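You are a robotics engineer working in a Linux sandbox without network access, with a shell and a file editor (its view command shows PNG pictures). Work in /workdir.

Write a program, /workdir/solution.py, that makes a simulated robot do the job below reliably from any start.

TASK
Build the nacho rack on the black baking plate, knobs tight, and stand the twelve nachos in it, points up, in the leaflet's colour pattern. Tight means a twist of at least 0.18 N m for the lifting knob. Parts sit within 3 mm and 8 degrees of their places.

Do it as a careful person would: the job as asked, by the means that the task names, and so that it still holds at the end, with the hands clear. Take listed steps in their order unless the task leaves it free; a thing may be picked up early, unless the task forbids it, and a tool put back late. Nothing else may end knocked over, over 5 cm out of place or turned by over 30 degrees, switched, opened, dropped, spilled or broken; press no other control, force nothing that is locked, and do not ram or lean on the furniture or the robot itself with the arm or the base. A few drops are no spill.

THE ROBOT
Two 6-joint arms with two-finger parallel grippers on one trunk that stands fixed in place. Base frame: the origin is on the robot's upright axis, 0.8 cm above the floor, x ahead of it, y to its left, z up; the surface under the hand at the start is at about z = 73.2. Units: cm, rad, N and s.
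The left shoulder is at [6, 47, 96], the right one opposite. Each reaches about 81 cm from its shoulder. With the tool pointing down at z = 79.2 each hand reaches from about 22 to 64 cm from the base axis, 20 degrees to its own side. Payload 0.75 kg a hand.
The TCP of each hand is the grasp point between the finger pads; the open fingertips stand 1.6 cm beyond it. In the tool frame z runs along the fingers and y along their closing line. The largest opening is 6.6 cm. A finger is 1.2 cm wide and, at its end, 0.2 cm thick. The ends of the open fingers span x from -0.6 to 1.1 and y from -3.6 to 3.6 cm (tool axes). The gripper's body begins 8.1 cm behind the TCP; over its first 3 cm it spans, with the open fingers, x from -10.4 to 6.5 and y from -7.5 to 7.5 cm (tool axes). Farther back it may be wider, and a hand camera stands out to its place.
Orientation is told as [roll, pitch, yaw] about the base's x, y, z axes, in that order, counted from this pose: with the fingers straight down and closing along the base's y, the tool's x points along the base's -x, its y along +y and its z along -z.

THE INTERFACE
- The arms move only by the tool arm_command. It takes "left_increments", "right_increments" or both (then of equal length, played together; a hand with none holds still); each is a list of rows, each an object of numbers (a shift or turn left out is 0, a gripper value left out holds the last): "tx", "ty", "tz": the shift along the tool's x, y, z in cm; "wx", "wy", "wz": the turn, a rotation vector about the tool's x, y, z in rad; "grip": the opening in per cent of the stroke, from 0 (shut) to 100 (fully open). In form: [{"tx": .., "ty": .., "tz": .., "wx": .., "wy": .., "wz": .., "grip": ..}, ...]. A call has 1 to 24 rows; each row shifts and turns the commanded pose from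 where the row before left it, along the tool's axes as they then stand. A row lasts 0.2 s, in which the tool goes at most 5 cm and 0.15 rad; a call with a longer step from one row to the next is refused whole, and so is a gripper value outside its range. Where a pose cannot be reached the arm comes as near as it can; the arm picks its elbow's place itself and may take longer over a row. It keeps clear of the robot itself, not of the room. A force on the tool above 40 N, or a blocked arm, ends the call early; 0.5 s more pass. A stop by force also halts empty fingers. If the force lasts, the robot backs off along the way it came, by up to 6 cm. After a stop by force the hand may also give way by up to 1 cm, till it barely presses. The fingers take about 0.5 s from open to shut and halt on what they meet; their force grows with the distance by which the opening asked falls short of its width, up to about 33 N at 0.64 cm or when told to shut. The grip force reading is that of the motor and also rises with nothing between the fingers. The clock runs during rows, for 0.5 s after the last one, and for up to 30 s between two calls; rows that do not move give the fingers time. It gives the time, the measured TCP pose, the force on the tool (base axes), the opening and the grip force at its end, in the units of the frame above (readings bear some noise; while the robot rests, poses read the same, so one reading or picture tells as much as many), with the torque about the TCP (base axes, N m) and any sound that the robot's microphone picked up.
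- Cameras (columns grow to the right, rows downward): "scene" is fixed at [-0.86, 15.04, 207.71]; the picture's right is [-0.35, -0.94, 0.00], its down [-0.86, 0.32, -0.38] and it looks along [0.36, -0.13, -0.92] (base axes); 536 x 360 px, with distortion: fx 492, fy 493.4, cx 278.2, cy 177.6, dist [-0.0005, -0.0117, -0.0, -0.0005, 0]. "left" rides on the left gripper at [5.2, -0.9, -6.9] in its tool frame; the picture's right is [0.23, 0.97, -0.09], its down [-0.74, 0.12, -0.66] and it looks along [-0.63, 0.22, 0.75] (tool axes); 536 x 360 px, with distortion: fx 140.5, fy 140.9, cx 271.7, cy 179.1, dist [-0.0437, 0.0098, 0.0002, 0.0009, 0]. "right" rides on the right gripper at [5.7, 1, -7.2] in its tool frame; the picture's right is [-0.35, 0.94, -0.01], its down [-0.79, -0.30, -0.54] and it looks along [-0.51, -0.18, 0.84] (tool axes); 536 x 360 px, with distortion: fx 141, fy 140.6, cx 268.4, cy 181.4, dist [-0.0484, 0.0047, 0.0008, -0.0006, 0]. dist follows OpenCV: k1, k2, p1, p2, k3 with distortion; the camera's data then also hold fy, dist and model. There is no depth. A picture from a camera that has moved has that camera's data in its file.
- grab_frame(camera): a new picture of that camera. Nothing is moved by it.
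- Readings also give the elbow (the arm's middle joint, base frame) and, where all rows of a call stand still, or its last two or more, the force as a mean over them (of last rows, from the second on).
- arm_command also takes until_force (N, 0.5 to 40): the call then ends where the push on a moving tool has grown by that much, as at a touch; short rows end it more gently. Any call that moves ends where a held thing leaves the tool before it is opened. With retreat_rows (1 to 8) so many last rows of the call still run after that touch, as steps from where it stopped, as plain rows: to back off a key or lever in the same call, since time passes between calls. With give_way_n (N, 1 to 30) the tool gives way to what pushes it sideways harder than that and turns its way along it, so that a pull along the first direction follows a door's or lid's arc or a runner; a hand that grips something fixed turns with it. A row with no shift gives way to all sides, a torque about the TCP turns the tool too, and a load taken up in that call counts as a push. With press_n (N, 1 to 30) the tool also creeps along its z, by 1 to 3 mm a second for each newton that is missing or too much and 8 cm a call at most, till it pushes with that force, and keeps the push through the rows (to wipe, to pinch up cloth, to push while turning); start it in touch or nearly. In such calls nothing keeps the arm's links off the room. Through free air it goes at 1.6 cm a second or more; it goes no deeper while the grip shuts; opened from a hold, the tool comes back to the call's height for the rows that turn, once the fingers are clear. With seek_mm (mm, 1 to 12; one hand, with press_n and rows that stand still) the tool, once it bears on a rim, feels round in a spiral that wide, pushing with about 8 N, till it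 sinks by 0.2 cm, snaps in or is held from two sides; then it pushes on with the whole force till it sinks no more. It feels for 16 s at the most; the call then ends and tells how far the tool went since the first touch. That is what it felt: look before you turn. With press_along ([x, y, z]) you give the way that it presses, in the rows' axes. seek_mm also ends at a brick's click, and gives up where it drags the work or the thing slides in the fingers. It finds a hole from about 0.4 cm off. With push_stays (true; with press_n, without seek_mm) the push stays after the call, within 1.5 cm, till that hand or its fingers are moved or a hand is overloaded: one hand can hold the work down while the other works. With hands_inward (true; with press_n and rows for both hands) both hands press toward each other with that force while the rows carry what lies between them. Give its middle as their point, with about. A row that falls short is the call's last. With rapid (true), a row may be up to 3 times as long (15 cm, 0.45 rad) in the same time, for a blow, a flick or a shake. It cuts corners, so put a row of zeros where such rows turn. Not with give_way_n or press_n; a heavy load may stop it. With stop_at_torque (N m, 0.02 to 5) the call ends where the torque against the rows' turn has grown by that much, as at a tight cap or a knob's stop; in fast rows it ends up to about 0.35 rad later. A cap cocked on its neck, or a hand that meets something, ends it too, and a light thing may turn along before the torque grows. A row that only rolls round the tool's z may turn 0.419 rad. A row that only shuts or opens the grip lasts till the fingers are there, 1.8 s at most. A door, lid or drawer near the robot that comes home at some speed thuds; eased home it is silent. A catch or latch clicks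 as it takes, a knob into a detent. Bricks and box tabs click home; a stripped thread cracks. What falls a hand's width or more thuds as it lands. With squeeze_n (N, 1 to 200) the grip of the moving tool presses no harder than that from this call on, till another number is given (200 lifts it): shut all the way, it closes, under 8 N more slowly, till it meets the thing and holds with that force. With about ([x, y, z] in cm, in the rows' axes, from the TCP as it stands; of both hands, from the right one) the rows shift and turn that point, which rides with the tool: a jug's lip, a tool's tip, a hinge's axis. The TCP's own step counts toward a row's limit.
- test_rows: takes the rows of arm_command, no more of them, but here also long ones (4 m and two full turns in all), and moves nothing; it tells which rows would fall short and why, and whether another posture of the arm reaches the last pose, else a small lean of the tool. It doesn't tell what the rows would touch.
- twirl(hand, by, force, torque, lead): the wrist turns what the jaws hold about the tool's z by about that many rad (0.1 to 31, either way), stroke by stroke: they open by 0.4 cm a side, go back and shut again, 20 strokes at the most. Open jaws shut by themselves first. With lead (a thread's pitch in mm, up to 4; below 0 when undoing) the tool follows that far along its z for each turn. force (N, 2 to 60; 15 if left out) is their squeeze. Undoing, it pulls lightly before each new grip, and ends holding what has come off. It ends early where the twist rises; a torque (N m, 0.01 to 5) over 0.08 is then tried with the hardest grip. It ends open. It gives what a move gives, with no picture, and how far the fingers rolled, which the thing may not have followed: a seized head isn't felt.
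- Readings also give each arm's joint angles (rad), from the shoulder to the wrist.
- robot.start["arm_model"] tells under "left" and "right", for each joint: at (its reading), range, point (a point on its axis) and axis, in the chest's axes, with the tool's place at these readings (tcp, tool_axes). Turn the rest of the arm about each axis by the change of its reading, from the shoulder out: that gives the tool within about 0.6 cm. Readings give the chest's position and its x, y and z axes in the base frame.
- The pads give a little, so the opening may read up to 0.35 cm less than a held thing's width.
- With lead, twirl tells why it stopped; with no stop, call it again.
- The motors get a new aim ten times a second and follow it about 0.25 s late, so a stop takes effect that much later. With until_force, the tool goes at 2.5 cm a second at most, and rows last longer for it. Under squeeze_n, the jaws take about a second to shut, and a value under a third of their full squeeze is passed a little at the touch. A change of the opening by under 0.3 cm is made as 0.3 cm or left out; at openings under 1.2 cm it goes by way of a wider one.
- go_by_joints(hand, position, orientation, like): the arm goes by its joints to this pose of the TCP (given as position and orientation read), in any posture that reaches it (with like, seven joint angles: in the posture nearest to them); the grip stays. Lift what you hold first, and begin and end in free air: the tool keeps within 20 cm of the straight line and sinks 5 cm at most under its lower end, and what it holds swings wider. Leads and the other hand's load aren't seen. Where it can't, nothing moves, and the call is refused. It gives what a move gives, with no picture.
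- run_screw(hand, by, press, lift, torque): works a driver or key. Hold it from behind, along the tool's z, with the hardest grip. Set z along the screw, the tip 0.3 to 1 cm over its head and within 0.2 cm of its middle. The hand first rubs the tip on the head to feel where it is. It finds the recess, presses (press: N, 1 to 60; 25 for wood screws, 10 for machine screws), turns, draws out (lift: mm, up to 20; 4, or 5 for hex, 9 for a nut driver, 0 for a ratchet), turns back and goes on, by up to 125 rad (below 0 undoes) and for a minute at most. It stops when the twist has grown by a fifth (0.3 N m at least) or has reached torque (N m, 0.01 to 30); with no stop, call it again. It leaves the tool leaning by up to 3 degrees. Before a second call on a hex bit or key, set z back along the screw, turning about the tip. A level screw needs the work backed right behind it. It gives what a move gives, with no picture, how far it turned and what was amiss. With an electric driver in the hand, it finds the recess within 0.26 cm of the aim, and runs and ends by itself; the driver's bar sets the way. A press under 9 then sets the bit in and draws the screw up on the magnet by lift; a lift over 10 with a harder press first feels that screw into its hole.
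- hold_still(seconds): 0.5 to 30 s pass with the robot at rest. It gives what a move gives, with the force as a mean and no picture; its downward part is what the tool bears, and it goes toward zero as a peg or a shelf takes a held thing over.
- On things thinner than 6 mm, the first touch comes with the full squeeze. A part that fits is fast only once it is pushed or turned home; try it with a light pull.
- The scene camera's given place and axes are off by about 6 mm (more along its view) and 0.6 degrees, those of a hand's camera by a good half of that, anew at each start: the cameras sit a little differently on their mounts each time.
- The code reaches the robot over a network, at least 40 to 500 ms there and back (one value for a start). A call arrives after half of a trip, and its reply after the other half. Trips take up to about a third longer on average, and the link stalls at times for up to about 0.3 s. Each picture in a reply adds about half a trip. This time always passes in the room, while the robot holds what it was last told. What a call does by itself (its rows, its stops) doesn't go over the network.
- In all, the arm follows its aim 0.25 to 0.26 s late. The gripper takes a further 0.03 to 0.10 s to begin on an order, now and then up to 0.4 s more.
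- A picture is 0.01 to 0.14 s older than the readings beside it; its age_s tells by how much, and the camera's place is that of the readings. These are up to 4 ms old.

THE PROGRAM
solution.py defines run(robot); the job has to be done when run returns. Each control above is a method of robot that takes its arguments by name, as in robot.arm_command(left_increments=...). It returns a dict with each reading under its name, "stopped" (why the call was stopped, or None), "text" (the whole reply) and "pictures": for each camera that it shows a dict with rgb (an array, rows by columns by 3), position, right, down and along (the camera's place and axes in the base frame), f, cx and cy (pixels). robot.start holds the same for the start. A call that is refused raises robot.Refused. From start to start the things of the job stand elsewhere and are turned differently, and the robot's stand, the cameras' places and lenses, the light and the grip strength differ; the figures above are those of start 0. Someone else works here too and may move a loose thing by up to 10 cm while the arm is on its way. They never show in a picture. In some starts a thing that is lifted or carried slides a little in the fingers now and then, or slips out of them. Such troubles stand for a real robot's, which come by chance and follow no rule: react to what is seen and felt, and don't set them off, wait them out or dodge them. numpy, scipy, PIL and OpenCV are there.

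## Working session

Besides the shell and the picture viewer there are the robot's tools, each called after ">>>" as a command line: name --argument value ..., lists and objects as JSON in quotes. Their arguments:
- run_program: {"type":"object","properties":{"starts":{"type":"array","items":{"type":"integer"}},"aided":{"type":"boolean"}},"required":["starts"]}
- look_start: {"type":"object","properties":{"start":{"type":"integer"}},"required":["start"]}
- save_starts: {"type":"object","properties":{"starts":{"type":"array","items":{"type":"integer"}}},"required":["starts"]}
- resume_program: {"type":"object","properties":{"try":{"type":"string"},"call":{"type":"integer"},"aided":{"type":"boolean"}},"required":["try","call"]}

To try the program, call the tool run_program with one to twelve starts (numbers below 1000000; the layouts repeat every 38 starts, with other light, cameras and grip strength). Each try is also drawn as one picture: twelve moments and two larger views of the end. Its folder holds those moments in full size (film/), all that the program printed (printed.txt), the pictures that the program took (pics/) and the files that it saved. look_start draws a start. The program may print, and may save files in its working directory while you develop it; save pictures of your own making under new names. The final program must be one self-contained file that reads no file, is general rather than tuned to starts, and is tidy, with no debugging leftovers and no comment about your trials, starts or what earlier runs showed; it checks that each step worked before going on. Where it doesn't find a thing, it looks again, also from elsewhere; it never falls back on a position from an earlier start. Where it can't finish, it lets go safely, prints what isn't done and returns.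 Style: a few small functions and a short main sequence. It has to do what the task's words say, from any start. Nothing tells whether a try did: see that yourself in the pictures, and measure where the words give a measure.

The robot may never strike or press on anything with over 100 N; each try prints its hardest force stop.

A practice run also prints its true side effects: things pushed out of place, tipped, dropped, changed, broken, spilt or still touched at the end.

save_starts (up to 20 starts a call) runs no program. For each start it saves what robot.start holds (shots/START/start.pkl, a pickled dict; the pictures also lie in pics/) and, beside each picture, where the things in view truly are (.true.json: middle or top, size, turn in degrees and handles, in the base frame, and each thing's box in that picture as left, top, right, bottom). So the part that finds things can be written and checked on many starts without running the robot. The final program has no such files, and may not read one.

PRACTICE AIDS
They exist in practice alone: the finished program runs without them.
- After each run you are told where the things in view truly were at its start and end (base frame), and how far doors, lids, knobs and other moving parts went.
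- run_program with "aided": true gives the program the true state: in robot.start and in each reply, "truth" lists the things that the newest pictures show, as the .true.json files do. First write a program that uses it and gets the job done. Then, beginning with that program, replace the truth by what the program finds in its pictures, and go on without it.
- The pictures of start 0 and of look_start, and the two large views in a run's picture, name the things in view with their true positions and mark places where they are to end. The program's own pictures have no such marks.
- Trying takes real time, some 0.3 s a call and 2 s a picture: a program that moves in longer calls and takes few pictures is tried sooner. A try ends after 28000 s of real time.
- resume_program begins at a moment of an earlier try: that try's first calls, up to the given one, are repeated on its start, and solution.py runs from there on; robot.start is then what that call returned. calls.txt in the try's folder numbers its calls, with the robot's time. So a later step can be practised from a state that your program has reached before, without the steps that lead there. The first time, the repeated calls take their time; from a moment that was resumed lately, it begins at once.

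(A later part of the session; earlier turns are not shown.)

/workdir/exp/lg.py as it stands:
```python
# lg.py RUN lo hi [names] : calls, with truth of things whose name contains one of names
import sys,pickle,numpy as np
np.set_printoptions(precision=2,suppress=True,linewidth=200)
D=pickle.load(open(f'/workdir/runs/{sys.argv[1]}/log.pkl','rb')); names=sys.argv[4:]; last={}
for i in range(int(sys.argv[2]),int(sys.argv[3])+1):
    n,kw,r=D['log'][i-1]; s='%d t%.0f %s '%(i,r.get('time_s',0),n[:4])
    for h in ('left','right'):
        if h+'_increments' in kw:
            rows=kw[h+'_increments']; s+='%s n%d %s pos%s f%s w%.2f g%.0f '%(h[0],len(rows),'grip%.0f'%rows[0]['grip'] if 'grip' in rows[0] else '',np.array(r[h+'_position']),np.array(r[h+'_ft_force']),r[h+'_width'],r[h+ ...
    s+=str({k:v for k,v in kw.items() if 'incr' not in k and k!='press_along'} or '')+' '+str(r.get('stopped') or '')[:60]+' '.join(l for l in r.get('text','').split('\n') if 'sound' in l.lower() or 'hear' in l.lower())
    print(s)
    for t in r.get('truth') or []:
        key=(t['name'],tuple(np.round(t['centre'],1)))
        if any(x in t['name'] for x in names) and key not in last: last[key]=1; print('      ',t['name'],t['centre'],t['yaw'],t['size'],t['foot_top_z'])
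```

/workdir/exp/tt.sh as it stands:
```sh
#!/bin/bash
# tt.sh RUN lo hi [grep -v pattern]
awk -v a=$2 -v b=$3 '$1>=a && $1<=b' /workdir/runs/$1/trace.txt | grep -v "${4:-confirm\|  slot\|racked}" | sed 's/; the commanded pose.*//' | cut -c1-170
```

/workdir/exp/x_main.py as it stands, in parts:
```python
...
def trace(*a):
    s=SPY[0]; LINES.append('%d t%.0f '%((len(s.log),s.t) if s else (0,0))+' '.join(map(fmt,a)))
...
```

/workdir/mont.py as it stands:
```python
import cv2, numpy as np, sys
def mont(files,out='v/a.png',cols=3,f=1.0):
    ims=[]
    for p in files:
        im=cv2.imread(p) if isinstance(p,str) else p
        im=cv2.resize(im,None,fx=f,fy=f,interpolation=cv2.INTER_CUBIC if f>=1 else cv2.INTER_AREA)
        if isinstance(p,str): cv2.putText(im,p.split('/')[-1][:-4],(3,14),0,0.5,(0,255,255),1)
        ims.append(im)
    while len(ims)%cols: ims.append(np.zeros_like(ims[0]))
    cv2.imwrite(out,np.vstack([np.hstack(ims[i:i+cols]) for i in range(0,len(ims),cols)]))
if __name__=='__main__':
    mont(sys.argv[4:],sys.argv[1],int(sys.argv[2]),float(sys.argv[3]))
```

```bash
cd /workdir && f(){ exp/tt.sh $1 $2 $3 | grep -v "see \|slot" | awk '!($3=="close" && $4>0.35)' | cut -c1-125; echo; }; f 036_start16 312 361; f 036_start16 545 594 | tail -32
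```

```text
317 t446 close 0.10 0.02 [0.00 -0.01 -0.00 0.46 -0.75 -0.05] [1.10 -1.20 1.20]
317 t446 lower 2.68 [0.00 -0.01 -0.00 0.46 -0.75 -0.05] [1.10 -1.20 1.20]
318 t447 lower 2.56 [0.02 0.02 0.00 0.68 -0.52 0.01] [1.60 -1.30 7.30]
319 t458 !! stopped in row 3 (left hand): it sank and bears again, or is held from two sides
319 t458 seek stopped in row 3 (left hand): it sank and bears again, or is held from two sides
320 t458 lower 1.97 [0.14 0.00 0.01 0.62 -4.87 -0.04] [3.70 -3.50 0.50]
321 t459 lower 1.95 [0.12 -0.02 0.01 1.32 -3.90 -0.16] [2.40 -0.70 7.10]
327 t466 close 0.12 0.31 [0.22 0.22 0.01 1.61 -1.23 0.05] [-2.90 3.40 1.60]
328 t467 close 0.10 0.22 [0.06 0.16 0.01 1.52 -0.85 0.28] [-4.80 5.20 2.40]
329 t468 close 0.07 0.30 [0.06 -0.13 -0.00 1.08 -0.42 -0.95] [0.00 0.80 7.50]
337 t476 close 0.22 0.18 [-0.01 -0.08 -0.00 0.45 -0.01 -0.59] [1.00 -0.80 1.90]
338 t477 close 0.18 0.13 [-0.02 -0.06 -0.00 0.45 -0.02 -0.36] [-1.60 3.20 4.20]
339 t478 close 0.10 0.05 [-0.05 0.01 -0.00 0.44 -0.14 0.04] [-3.80 4.90 4.40]
339 t478 lower 2.67 [-0.05 0.01 -0.00 0.44 -0.14 0.04] [-3.80 4.90 4.40]
340 t479 lower 2.67 [-0.04 -0.00 -0.00 0.45 -0.26 0.04] [-5.20 5.30 8.70]
341 t486 !! stopped in row 3 (left hand): it sank and bears again, or is held from two sides
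341 t486 seek stopped in row 3 (left hand): it sank and bears again, or is held from two sides
342 t486 lower 1.90 [0.21 0.01 0.02 0.91 -5.63 -0.17] [3.40 -3.40 1.80]
343 t488 lower 1.91 [0.16 -0.02 0.01 1.62 -4.48 -0.19] [0.90 -0.10 11.30]
350 t495 close 0.19 0.21 [0.17 0.11 0.01 2.96 -1.23 -0.08] [-3.00 2.70 3.00]
351 t496 close 0.21 0.22 [0.08 -0.12 -0.00 2.45 -0.83 -0.51] [-0.20 1.30 4.00]
352 t497 close 0.15 0.19 [0.06 -0.11 -0.00 2.45 -0.83 -0.40] [-2.90 3.10 5.90]
353 t498 lower 2.71 [0.03 -0.13 -0.00 2.15 -0.52 -0.22] [0.10 2.00 13.00]
354 t510 !! stopped in row 3 (left hand): it sank and bears again, or is held from two sides
354 t510 seek stopped in row 3 (left hand): it sank and bears again, or is held from two sides
355 t510 lower 0.20 [1.54 -1.33 -0.02 1.33 -0.49 3.89] [-1.00 0.90 6.00]
356 t511 lower 0.18 [1.22 -1.27 -0.06 2.30 0.21 0.93] [3.60 -1.30 2.50]
357 t512 lower 0.18 [0.71 -0.96 -0.05 2.93 0.41 -0.88] [4.80 0.80 2.50]
358 t513 lower 0.17 [0.71 -0.96 -0.05 2.82 0.36 -0.91] [4.80 2.00 6.20]
359 t514 lower 0.16 [0.72 -0.97 -0.04 2.44 0.25 -1.02] [9.00 1.50 8.00]
360 t515 lower 0.16 [0.73 -0.97 -0.04 2.07 0.07 -1.02] [11.10 1.80 9.70]
361 t518 TROUBLE the rail does not go into its place

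552 t778 seek None [12.30 -3.60 4.40]
553 t778 lower 0.80 [0.00 0.01 -0.00 -0.63 0.07 -0.33] [12.30 -3.60 4.40]
554 t780 lower 0.83 [0.01 0.01 -0.00 -0.90 0.33 -0.28] [9.70 -2.40 9.60]
562 t788 close 0.17 0.12 [-0.06 -0.10 -0.00 0.16 -0.24 0.53] [0.00 1.30 0.30]
563 t789 close 0.09 0.04 [-0.01 -0.04 -0.00 0.41 -0.50 0.54] [-1.60 0.80 1.50]
563 t789 lower 1.53 [-0.01 -0.04 -0.00 0.41 -0.50 0.54] [-1.60 0.80 1.50]
564 t790 lower 1.21 [0.07 0.08 0.00 0.66 -0.75 0.55] [-1.90 1.00 2.20]
565 t791 lower 0.88 [0.09 0.09 0.00 0.86 -0.86 0.55] [-2.20 2.40 3.10]
566 t792 lower 0.87 [0.08 0.07 0.00 0.76 -0.80 0.55] [-2.50 3.80 10.90]
567 t809 seek None [1.70 1.50 4.80]
568 t809 lower 0.84 [0.07 0.04 -0.00 -0.47 0.05 1.02] [1.70 1.50 4.80]
569 t810 lower 0.82 [0.05 0.04 -0.00 -0.45 0.09 1.01] [0.90 3.60 12.10]
574 t815 close 0.23 0.13 [-0.12 0.03 -0.00 1.38 -1.27 0.89] [-0.40 -0.80 2.60]
575 t816 close -0.03 0.06 [0.04 0.03 0.00 1.65 -1.55 0.80] [-1.80 0.90 0.60]
575 t816 lower 1.41 [0.04 0.03 0.00 1.65 -1.55 0.80] [-1.80 0.90 0.60]
576 t817 lower 1.24 [0.09 0.10 0.01 1.82 -1.58 0.80] [-1.80 0.30 3.70]
577 t818 lower 1.17 [0.02 -0.02 -0.00 1.43 -1.47 0.29] [-0.60 0.50 5.50]
578 t833 seek None [-1.60 -3.90 0.20]
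579 t833 lower 0.93 [0.17 0.03 0.01 2.03 -1.40 -0.63] [-1.60 -3.90 0.20]
580 t835 lower 0.85 [0.15 0.01 0.00 1.62 -1.45 -0.34] [-3.30 -1.90 2.80]
581 t836 lower 0.82 [0.13 -0.04 0.00 1.42 -1.34 -0.45] [-5.60 1.90 15.90]
587 t842 close 0.22 0.08 [0.08 0.01 0.00 -0.08 -0.33 -0.17] [-1.30 1.40 2.20]
588 t843 close 0.13 0.08 [0.08 0.00 0.00 -0.08 -0.33 -0.17] [-0.50 1.80 1.90]
589 t844 close 0.09 0.08 [0.08 0.00 0.00 -0.08 -0.33 -0.17] [-1.10 2.00 1.90]
589 t844 lower 1.53 [0.08 0.00 0.00 -0.08 -0.33 -0.17] [-1.10 2.00 1.90]
590 t845 lower 1.16 [-0.03 -0.00 -0.00 -0.16 -0.22 -0.17] [-1.60 1.50 1.30]
591 t846 lower 1.15 [-0.06 -0.12 0.00 -0.07 0.23 -0.30] [-2.80 5.20 9.80]
592 t854 !! stopped in row 3 (left hand): it sank and bears again, or is held from two sides
592 t854 seek stopped in row 3 (left hand): it sank and bears again, or is held from two sides
593 t854 lower 0.81 [0.06 -0.03 -0.00 0.06 -0.02 0.06] [-0.30 0.80 5.50]
594 t857 TROUBLE the knob does not go into its place
```

```bash
cd /workdir && f(){ exp/tt.sh $1 $2 $3 | cut -c1-125; echo; }; f 036_start18 648 661|tail -12; f 036_start13 500 513 | tail -12; f 036_start12 495 506 | tail -9
```

```text
650 t843 SLIDE [62.14 19.86 74.41] [54.64 23.86 74.41] -0.00 1.24 [0.84 0.50 -0.22 -0.33 0.48 -0.87 -0.13 -0.19 -0.26 0.00 -0
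654 t851   see board (70 0.78 0.93 13.97)
654 t851 close 4.48 1.42 [1.33 -0.42 0.01 -0.36 -0.15 -1.71] [0.90 0.20 2.40]
655 t853 close 3.40 0.37 [0.27 0.23 -0.00 -0.27 0.34 -0.84] [2.00 -0.50 0.70]
657 t854   see board (55 0.61 0.98 2.05)
657 t854 close 2.38 0.15 [0.12 -0.07 -0.00 -1.06 0.89 -0.73] [-1.70 0.90 2.20]
658 t855 close 2.46 0.41 [-0.20 -0.33 0.02 -2.03 1.49 -0.70] [-5.30 1.90 3.80]
659 t856 close 2.07 0.21 [-0.13 -0.15 0.01 -1.77 1.08 -0.45] [-5.30 3.70 5.00]
660 t857 close 2.31 0.30 [-0.26 -0.15 0.01 -2.17 1.24 0.08] [-26.20 9.90 6.50]
661 t858 !! None (left hand out of reach, approached as far as the arm can: row 2 (row 2: joint 2 at its end (1 is at the sho
661 t858 TROUBLE left hand out of reach, approached as far as the arm can

501 t729 twist -1.877 [0.07 -0.03 0.24] [-0.20 -2.40 -1.00] 2.30
503 t731 twist -1.739 [-0.12 0.11 0.10] [2.80 0.30 4.90] 2.18
504 t733 twist -1.626 [-0.02 -0.01 0.17] [0.10 -3.70 0.20] 2.05
505 t735 twist -1.493 [-0.04 -0.06 0.01] [-2.30 -5.30 1.80] 1.86
506 t736 twist -1.379 [-0.04 0.06 0.10] [0.60 -4.40 4.70] 1.70
510 t740   see knob (32 0.55 0.85 4.73)
510 t740   see plate (427 0.46 0.84 4.28)
510 t740 knob [-0.00 -0.00 0.05 0.09 0.12 -0.00] [-2.39 0.55 -0.09]
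513 t746 !! stopped in row 3 (right hand): the held thing left the tool
513 t746 stroke True -1.86 [-0.09 0.06 0.03] [3.30 3.70 -0.30] 0.00 [1.29 0.72 1.82]
513 t746 TROUBLE the knob is not in the right hand

499 t663 close 0.87 0.03 [0.00 -0.03 0.00 -0.36 -0.77 -0.08] [-1.50 -0.60 2.20]
500 t664 close 0.54 0.03 [-0.02 -0.02 -0.00 -0.34 -0.78 -0.06] [-2.10 -1.00 2.30]
501 t665 close 0.15 0.02 [-0.00 -0.02 0.00 -0.33 -0.80 -0.03] [-1.60 -0.70 2.30]
502 t666 close 0.04 0.02 [0.02 -0.01 0.00 -0.39 -0.91 0.01] [-2.50 -1.10 2.70]
503 t667 grip 0.12 [0.10 0.00 0.04 0.00 -0.63 -0.00]
506 t672   see yellow nacho (40 0.52 0.99 1.44)
506 t672   see plate (376 0.40 0.25 3.28)
506 t672 TROUBLE the plate is not where it was
```

```bash
cd /workdir && exp/tt.sh 036_start13 478 501 | cut -c1-110 | grep -v see; exp/tt.sh 036_start16 296 316 | grep "CARRY\|grip\|see" | cut -c1-130 | tail -9; python exp/lg.py 036_start16 317 321 rail plate | cut -c1-110 | grep -v grab | tail -12;  python exp/lg.py 036_start16 360 360 rail plate | cut -c1-110; F=2 python exp/rp.py 036_start16 320 342 355
```

```text
478 t700 twist 2.805 [-0.11 0.24 0.13] [3.20 3.70 3.60] 2.43
482 t706 knob [-0.00 0.00 0.20 0.00 0.00 -0.00] [-0.08 -0.07 0.19]
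485 t710 !! stopped in row 2 (right hand): the torque grew by the amount asked
485 t710 stroke True -2.78 [-0.13 0.05 -0.19] [0.40 2.30 -0.10] 2.46 [-0.03 0.06 2.32]
487 t713 twist -2.718 [-0.05 0.14 0.25] [2.50 1.60 0.10] 2.43
489 t715 twist -2.604 [-0.13 0.04 0.30] [2.10 1.70 -0.90] 2.43
491 t717 twist -2.477 [0.04 0.07 0.28] [-2.00 -2.10 0.30] 2.43
493 t720 twist -2.355 [-0.02 0.11 0.26] [-1.80 -1.60 -0.10] 2.43
495 t722 twist -2.240 [0.00 0.09 0.32] [-1.20 -2.70 0.40] 2.43
497 t724 twist -2.113 [0.01 0.02 0.23] [-4.70 -4.40 0.60] 2.40
499 t726 twist -2.018 [-0.04 0.09 0.41] [-0.70 -3.20 0.30] 2.37
501 t729 twist -1.877 [0.07 -0.03 0.24] [-0.20 -2.40 -1.00] 2.30
296 t420   see plate (118 0.28 0.79 3.40)
296 t420 CARRY rail [58.28 42.03 74.26] to [42.12 6.02 74.98] left 0.27 [-0.00 0.00 2.03] [0.00 0.00 -1.00]
299 t425   see rail (114 0.78 1.00 2.04)
302 t428   see rail (109 0.75 1.00 1.89)
309 t435 grip 1.72 [-0.08 0.00 -0.07 -0.00 0.15 -0.00]
312 t441   see rail (54 0.37 0.83 3.32)
312 t441   see plate (115 0.20 0.82 2.25)
315 t444   see rail (54 0.37 0.82 0.98)
315 t444   see plate (102 0.18 0.76 2.00)
317 t446 arm_ l n1  pos[42.4   6.52 79.48] f[ 1.1 -1.2  1.2] w1.72 g32  
       baking plate [36.0, 6.5, 76.4] -96.0 [23.7, 16.1, 4.4] [74.2, 78.6]
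       slotted rail [38.0, 6.2, 75.7] -96.0 [22.3, 1.9, 1.7] [74.9, 76.6]
       slotted rail [30.2, 7.1, 75.7] -96.0 [22.3, 1.9, 1.7] [74.9, 76.6]
       slotted rail [34.0, 6.8, 75.7] -96.0 [22.3, 1.9, 1.7] [74.9, 76.6]
       slotted rail [42.0, 5.8, 78.4] -96.0 [22.3, 1.9, 1.7] [77.5, 79.2]
318 t447 arm_ l n1  pos[42.38  6.55 79.36] f[ 1.6 -1.3  7.3] w1.72 g31  
       slotted rail [42.0, 5.8, 78.2] -96.0 [22.3, 1.9, 1.7] [77.3, 79.1]
319 t458 arm_ l n3  pos[42.34  6.55 78.74] f[ 3.7 -3.5  0.5] w1.72 g31 {'press_n': 6, 'seek_mm': 4} stopped in
       slotted rail [42.0, 5.8, 77.6] -96.0 [22.3, 1.9, 1.7] [76.0, 79.2]
321 t459 arm_ l n1  pos[42.43  6.54 78.73] f[ 2.4 -0.7  7.1] w1.72 g31  
360 t515 arm_ l n1  pos[43.39  7.22 76.73] f[11.1  1.8  9.7] w1.72 g31  
       baking plate [36.0, 6.5, 76.4] -96.0 [23.7, 16.1, 4.4] [74.2, 78.6]
       slotted rail [38.0, 6.2, 75.7] -96.0 [22.3, 1.9, 1.7] [74.9, 76.6]
       slotted rail [30.2, 7.1, 75.7] -96.0 [22.3, 1.9, 1.7] [74.9, 76.6]
       slotted rail [34.0, 6.8, 75.7] -96.0 [22.3, 1.9, 1.7] [74.9, 76.6]
       slotted rail [43.1, 6.2, 75.8] -96.0 [22.3, 1.9, 1.7] [74.9, 76.7]
Trouble: the rail is not where it was
```

View /workdir/v/a.png

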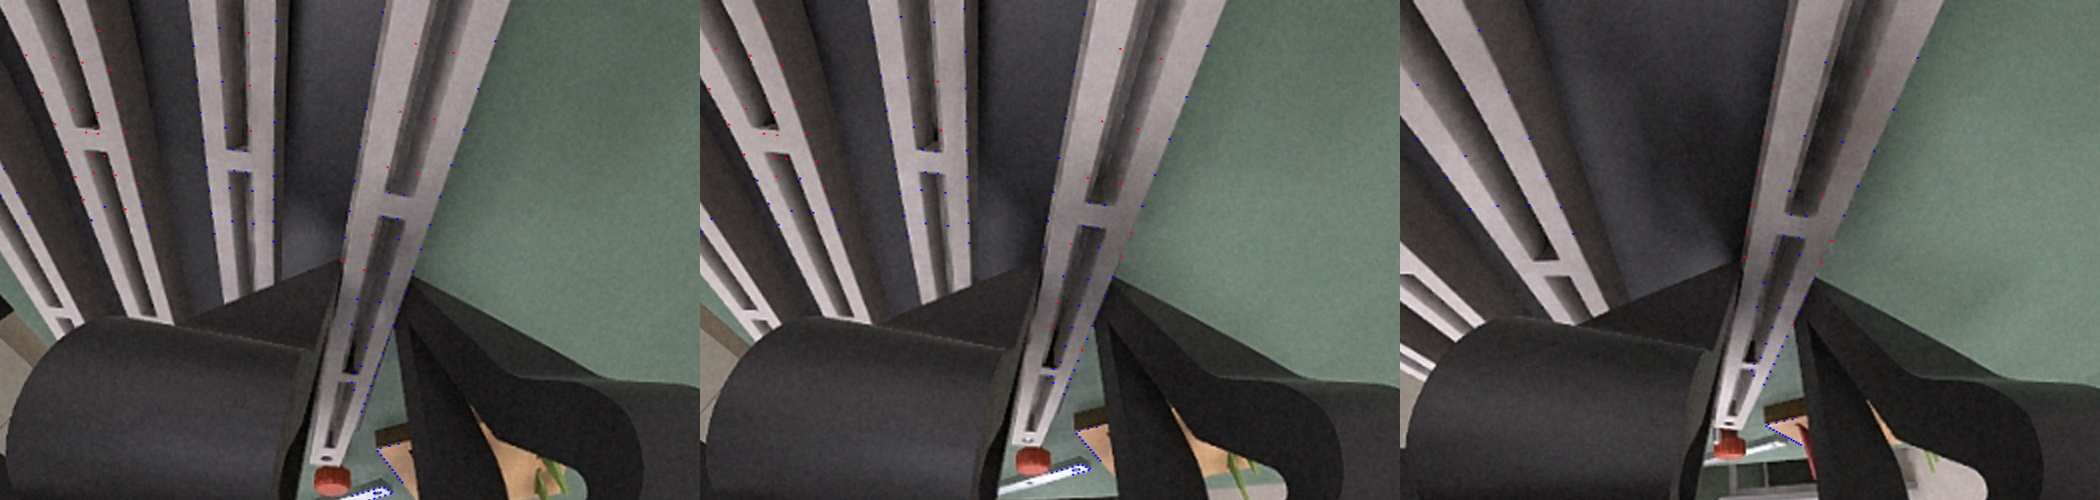

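```bash
cd /workdir && cat > /tmp/rk.py <<'E'
import glob,re,numpy as np
np.set_printoptions(precision=2,suppress=True)
R=[];W=[];miss=0
for f in sorted(glob.glob('/workdir/runs/03[26]_*/trace.txt')):
    for l in open(f):
        if ' racked [' in l: R.append(np.array(re.findall(r'\[(.*?)\]',l)[0].split(),float)); W.append(f.split('/')[-2]+':'+l.split()[0])
R=np.array(R); print(len(R)); print(np.percentile(R,[0,1,5,50,95,99,100],axis=0))
for r,w in zip(R,W):
    if abs(r[4])>4.5 or r[2]>.2: print(w,r)
E
python /tmp/rk.py; cat src/b_shapes.py | sed -n '60,175p'
```

```text
414
[[ -0.65  -0.23  -0.64 -11.92 -14.    -4.56]
 [ -0.22  -0.17  -0.5   -5.99  -5.34  -3.69]
 [ -0.14  -0.09  -0.32  -2.13  -1.66  -2.29]
 [  0.02   0.01  -0.02   1.6   -0.03  -0.08]
 [  0.18   0.1    0.     4.17   1.94   1.86]
 [  0.3    0.18   0.06  12.49   3.91   3.95]
 [  0.65   0.22   0.78  13.4   12.89   5.69]]
032_start24:982 [ 0.4   0.05  0.78 -1.53 -8.74 -1.12]
032_start48:1095 [ 0.01 -0.11 -0.35 -3.98 -5.54  5.23]
032_start7:1085 [ 0.13 -0.08 -0.24 -5.93 -5.35 -4.52]
036_start12:1049 [-0.1  -0.08 -0.32 -2.79 -4.57  5.47]
036_start19:1030 [ 0.    0.02 -0.45  2.26 -5.28 -2.32]
036_start20:878 [-0.65  0.08  0.42  1.01 12.89 -1.5 ]
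036_start22:858 [ 0.05  0.07 -0.27  4.36 -4.69  2.71]
036_start22:1456 [  0.65   0.18   0.48   4.16 -14.     0.5 ]
036_start22:1456 [-0.22  0.05 -0.54 -1.01  6.92  0.64]
036_start22:1456 [  0.52  -0.09  -0.02  -0.77 -13.11   0.86]
    """Points all over a convex body, about a step apart."""
    points = []
    for a, b, c in corners[ConvexHull(corners).simplices]:
        shares = grid(*[np.linspace(0, 1, int(2 * norm(side) / step) + 2) for side in (b - a, c - a)])
        points.append(a + shares[shares.sum(1) < 1.001] @ [b - a, c - a])
    points = np.vstack([corners, *points])
    return np.vstack([corners, points[np.unique(np.round(points / step), axis=0, return_index=True)[1]]])


class Shape:
    """Convex bodies, edges to match, and a tint: the colour weights whose sum drops outward across an edge.

    Nachos are seen against all sorts of things, and their tint is simply their colour.
    `alike` lists the turns that leave the shape as it was, and `faces` the ways in which it can lie.
    """

    def __init__(self, name, bodies, edges=(), tint=(0, 0, 0), alike=END_FOR_END, scales=True):
        self.name, self.bodies, self.alike, self.scales = name, bodies, alike, scales
        self.surface = np.vstack([surface(body, 0.3 if scales else 0.6) for body in bodies])
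        self.edges = np.array([np.r_[row, tint] for row in edges])
        self.planes = [np.unique(ConvexHull(body).equations.round(6), axis=0) for body in bodies]
        self.skins = [np.vstack([body, np.unique(np.array(outline(body, 1, 0.6))[:, :3].round(3), axis=0)])
                      for body in bodies]
        self.corners = np.vstack(bodies)
        self.middle = (self.corners.min(0) + self.corners.max(0)) / 2
        self.radius = norm(self.corners - self.middle, axis=1).max()
        self.faces = [shift(z=-apply(roll, self.corners)[:, 2].min()) @ roll for roll in turns(0, 4)]

    def distance(self, points):
        """How far points lie outside the bodies, at least; below zero inside."""
        return np.min([(points @ planes[:, :3].T + planes[:, 3]).max(-1) for planes in self.planes], axis=0)


END, ROWS, COLUMNS = 9.9, (5.7, 1.9, -1.9, -5.7), (-5.9, 0.0, 5.9)
PLATE_TOP, RAIL_TOP, BAR_TOP, KNOB_TOP, NACHO_TOP, NACHO_MIDDLE = 0.7, 1.6, 0.8, 2.8, 4.4, 1.52
SHORT_PIN_TOP, LONG_PIN_TOP, STUD_TOP, SLOT_DEPTH = 1.75, 3.0, 4.3, 0.9
BOARD_SLOTS = [shift(x, y, 0.5) for x, y in grid((-3.6, 3.6), (-4, 0, 4))]


def plate_shape():
    body = np.vstack([box(11.5, 7.8, 0.32, 0.62), box(11.3, 7.6, 0.03, 0.73)])
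    posts = [box(0.3, 0.3, PLATE_TOP, top) + (x, y, 0)
             for x in (-END, END) for y, top in ((ROWS[0], LONG_PIN_TOP), (0, STUD_TOP), (ROWS[3], LONG_PIN_TOP))]
    return Shape("plate", [body] + posts, outline(body, 3, 0.6), (0.6, -1.6, 0.5))


def strip_shape(name, half, top, holes, slots, tint):
    rolls = [shift(z=top / 2) @ roll @ shift(z=-top / 2) for roll in turns(0, 4)]
    side, bottom = rim(oblong(0, 0, half, top / 2, top / 2 + 0.9), 0.6, 0.6), rim(oblong(0, 0, half, 0.9, top), 0.6, 0.6)
    bottom += [row for x, radius in holes for row in rim(circle(x, radius, top)[::-1], radius, 1)]
    upper = bottom + [row for x in slots for row in rim(oblong(x, 0, 2.7, 0.31, top)[::-1], 0.3, 0.9)]
    edges = np.vstack([moved_edges(roll, face) for roll, face in zip(rolls, (upper, side, bottom, side))])
    alike = [end @ roll for end in END_FOR_END for roll in (rolls[:1] if slots else rolls[::2])]
    return Shape(name, [box(half, 0.9, 0, top)], edges, tint, alike)


def knob_shape():
    head = np.vstack([circle(0, radius, z, 16) for radius, z in ((1.26, 1.6), (1.26, 2.62), (1.08, KNOB_TOP))])
    stem = np.vstack([circle(0, 0.645, z, 12) for z in (0, 1.6)])
    return Shape("knob", [head, stem], outline(head, 1, 0.3) + outline(stem, 1, 0.3), (0.45, -1, 0), turns(2, 12))


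def board_shape():
    body = box(7.5, 6, 0, 1.5)
    return Shape("board", [body], rim(oblong(0, 0, 7.5, 6, 1.5), 2, 0.6), (1, -0.4, -0.3))


def nacho_shape(name, colour):
    body = np.vstack([box(half, 0.11, z, z) for half, z in ((2.43, 0), (2.53, 0.17), (0.1, NACHO_TOP))])[::2]
    alike = [shift(z=NACHO_MIDDLE) @ spin @ end @ shift(z=-NACHO_MIDDLE) for spin in turns(1, 3) for end in END_FOR_END]
    return Shape(name, [body], outline(body, 1, 0.2), colour, alike)


def finger_shape(side):
    tip, middle, knuckle, root = (grid(x, side * np.array(y), [z]) for x, y, z in (
        ((-0.15, 0.83), (0, 0.17), 1.53), ((-1.24, 1.44), (0.3, 1.52), -1.5),
        ((-2.6, 3.3), (0.4, 2.9), -4.4), ((-3.7, 3.3), (0.5, 4.0), -8.1)))
    end = np.vstack([tip, middle])
    edges = [row for row in outline(end, 1, 0.15) if row[2] > -1.45]
    return Shape("finger", [end, np.vstack([middle, knuckle, root])], edges, (0, -1, 0), scales=False)


PLATE, KNOB, BOARD = plate_shape(), knob_shape(), board_shape()
RAIL = strip_shape("rail", 10.8, RAIL_TOP, ((-END, 0.29), (END, 0.29)), COLUMNS, (0.5, -0.1, 0.3))
BAR = strip_shape("bar", 6.8, BAR_TOP, ((ROWS[3], 0.29), (0, 0.34), (ROWS[0], 0.29)), (), (0.6, -0.5, 0.6))
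NACHOS = RED, GREEN, YELLOW = (nacho_shape("red nacho", (0.7, 0.37, 0.34)), nacho_shape("green nacho", (0.53, 0.67, 0.32)),
                               nacho_shape("yellow nacho", (0.82, 0.76, 0.37)))
FINGERS = {side: finger_shape(side) for side in (1, -1)}
PALM = Shape("palm", [box(3.4, 6, -20, -8.1)], scales=False)
HAND_ROOM = np.vstack([surface(body, 0.9) for body in (
    box(4.2, 8.3, -20, -7.5), box(9, 3.3, -12, -7.4) - (2, 0, 0), box(2, 3, -12, -5.8) + (5.5, 0, 0))])

# The middle and the width of each colour, as the logarithms of red / green, blue / green and brightness.
TABLE_COLOUR = (-0.23, -0.22, 0), (0.075, 0.09, 0.75)
RACK_COLOUR = (-0.1, -0.1, -0.1), (0.09, 0.11, 1.0)
COLOURS = {
    PLATE: ((-0.11, -0.08, -0.6), (0.1, 0.12, 0.38)),
    BOARD: ((0.11, -0.43, 0.08), (0.14, 0.2, 0.45)),
    RAIL: ((-0.1, -0.13, 0.38), (0.1, 0.12, 0.35)),
    BAR: ((-0.11, -0.09, 0.3), (0.095, 0.11, 0.55)),
    KNOB: ((0.78, -0.3, 0.15), (0.3, 0.4, 0.5)),
    RED: ((0.64, -0.02, -0.25), (0.27, 0.28, 0.6)),
    GREEN: ((-0.24, -0.69, -0.27), (0.13, 0.25, 0.65)),
    YELLOW: ((0.05, -0.66, -0.08), (0.135, 0.19, 0.7)),
}
# The same for what stands in a board's slot, taken against the board's own colour.
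SLOT_COLOURS = {
    RED: ((0.51, 0.4, -0.56), (0.1, 0.14, 0.2)),
    GREEN: ((-0.33, -0.22, -0.61), (0.06, 0.08, 0.2)),
    YELLOW: ((-0.02, -0.21, -0.32), (0.07, 0.08, 0.2)),
    None: ((-0.03, 0.03, 0.02), (0.05, 0.06, 0.15)),
}
COUNTS = dict(zip(COLOURS, (1, 2, 4, 2, 2, 4, 4, 4)))
ENOUGH = dict(zip(COLOURS, (0.62, 0.62, 0.78, 0.75, 0.75, 0.3, 0.3, 0.3)))  # The share of the edges that has to show.
```

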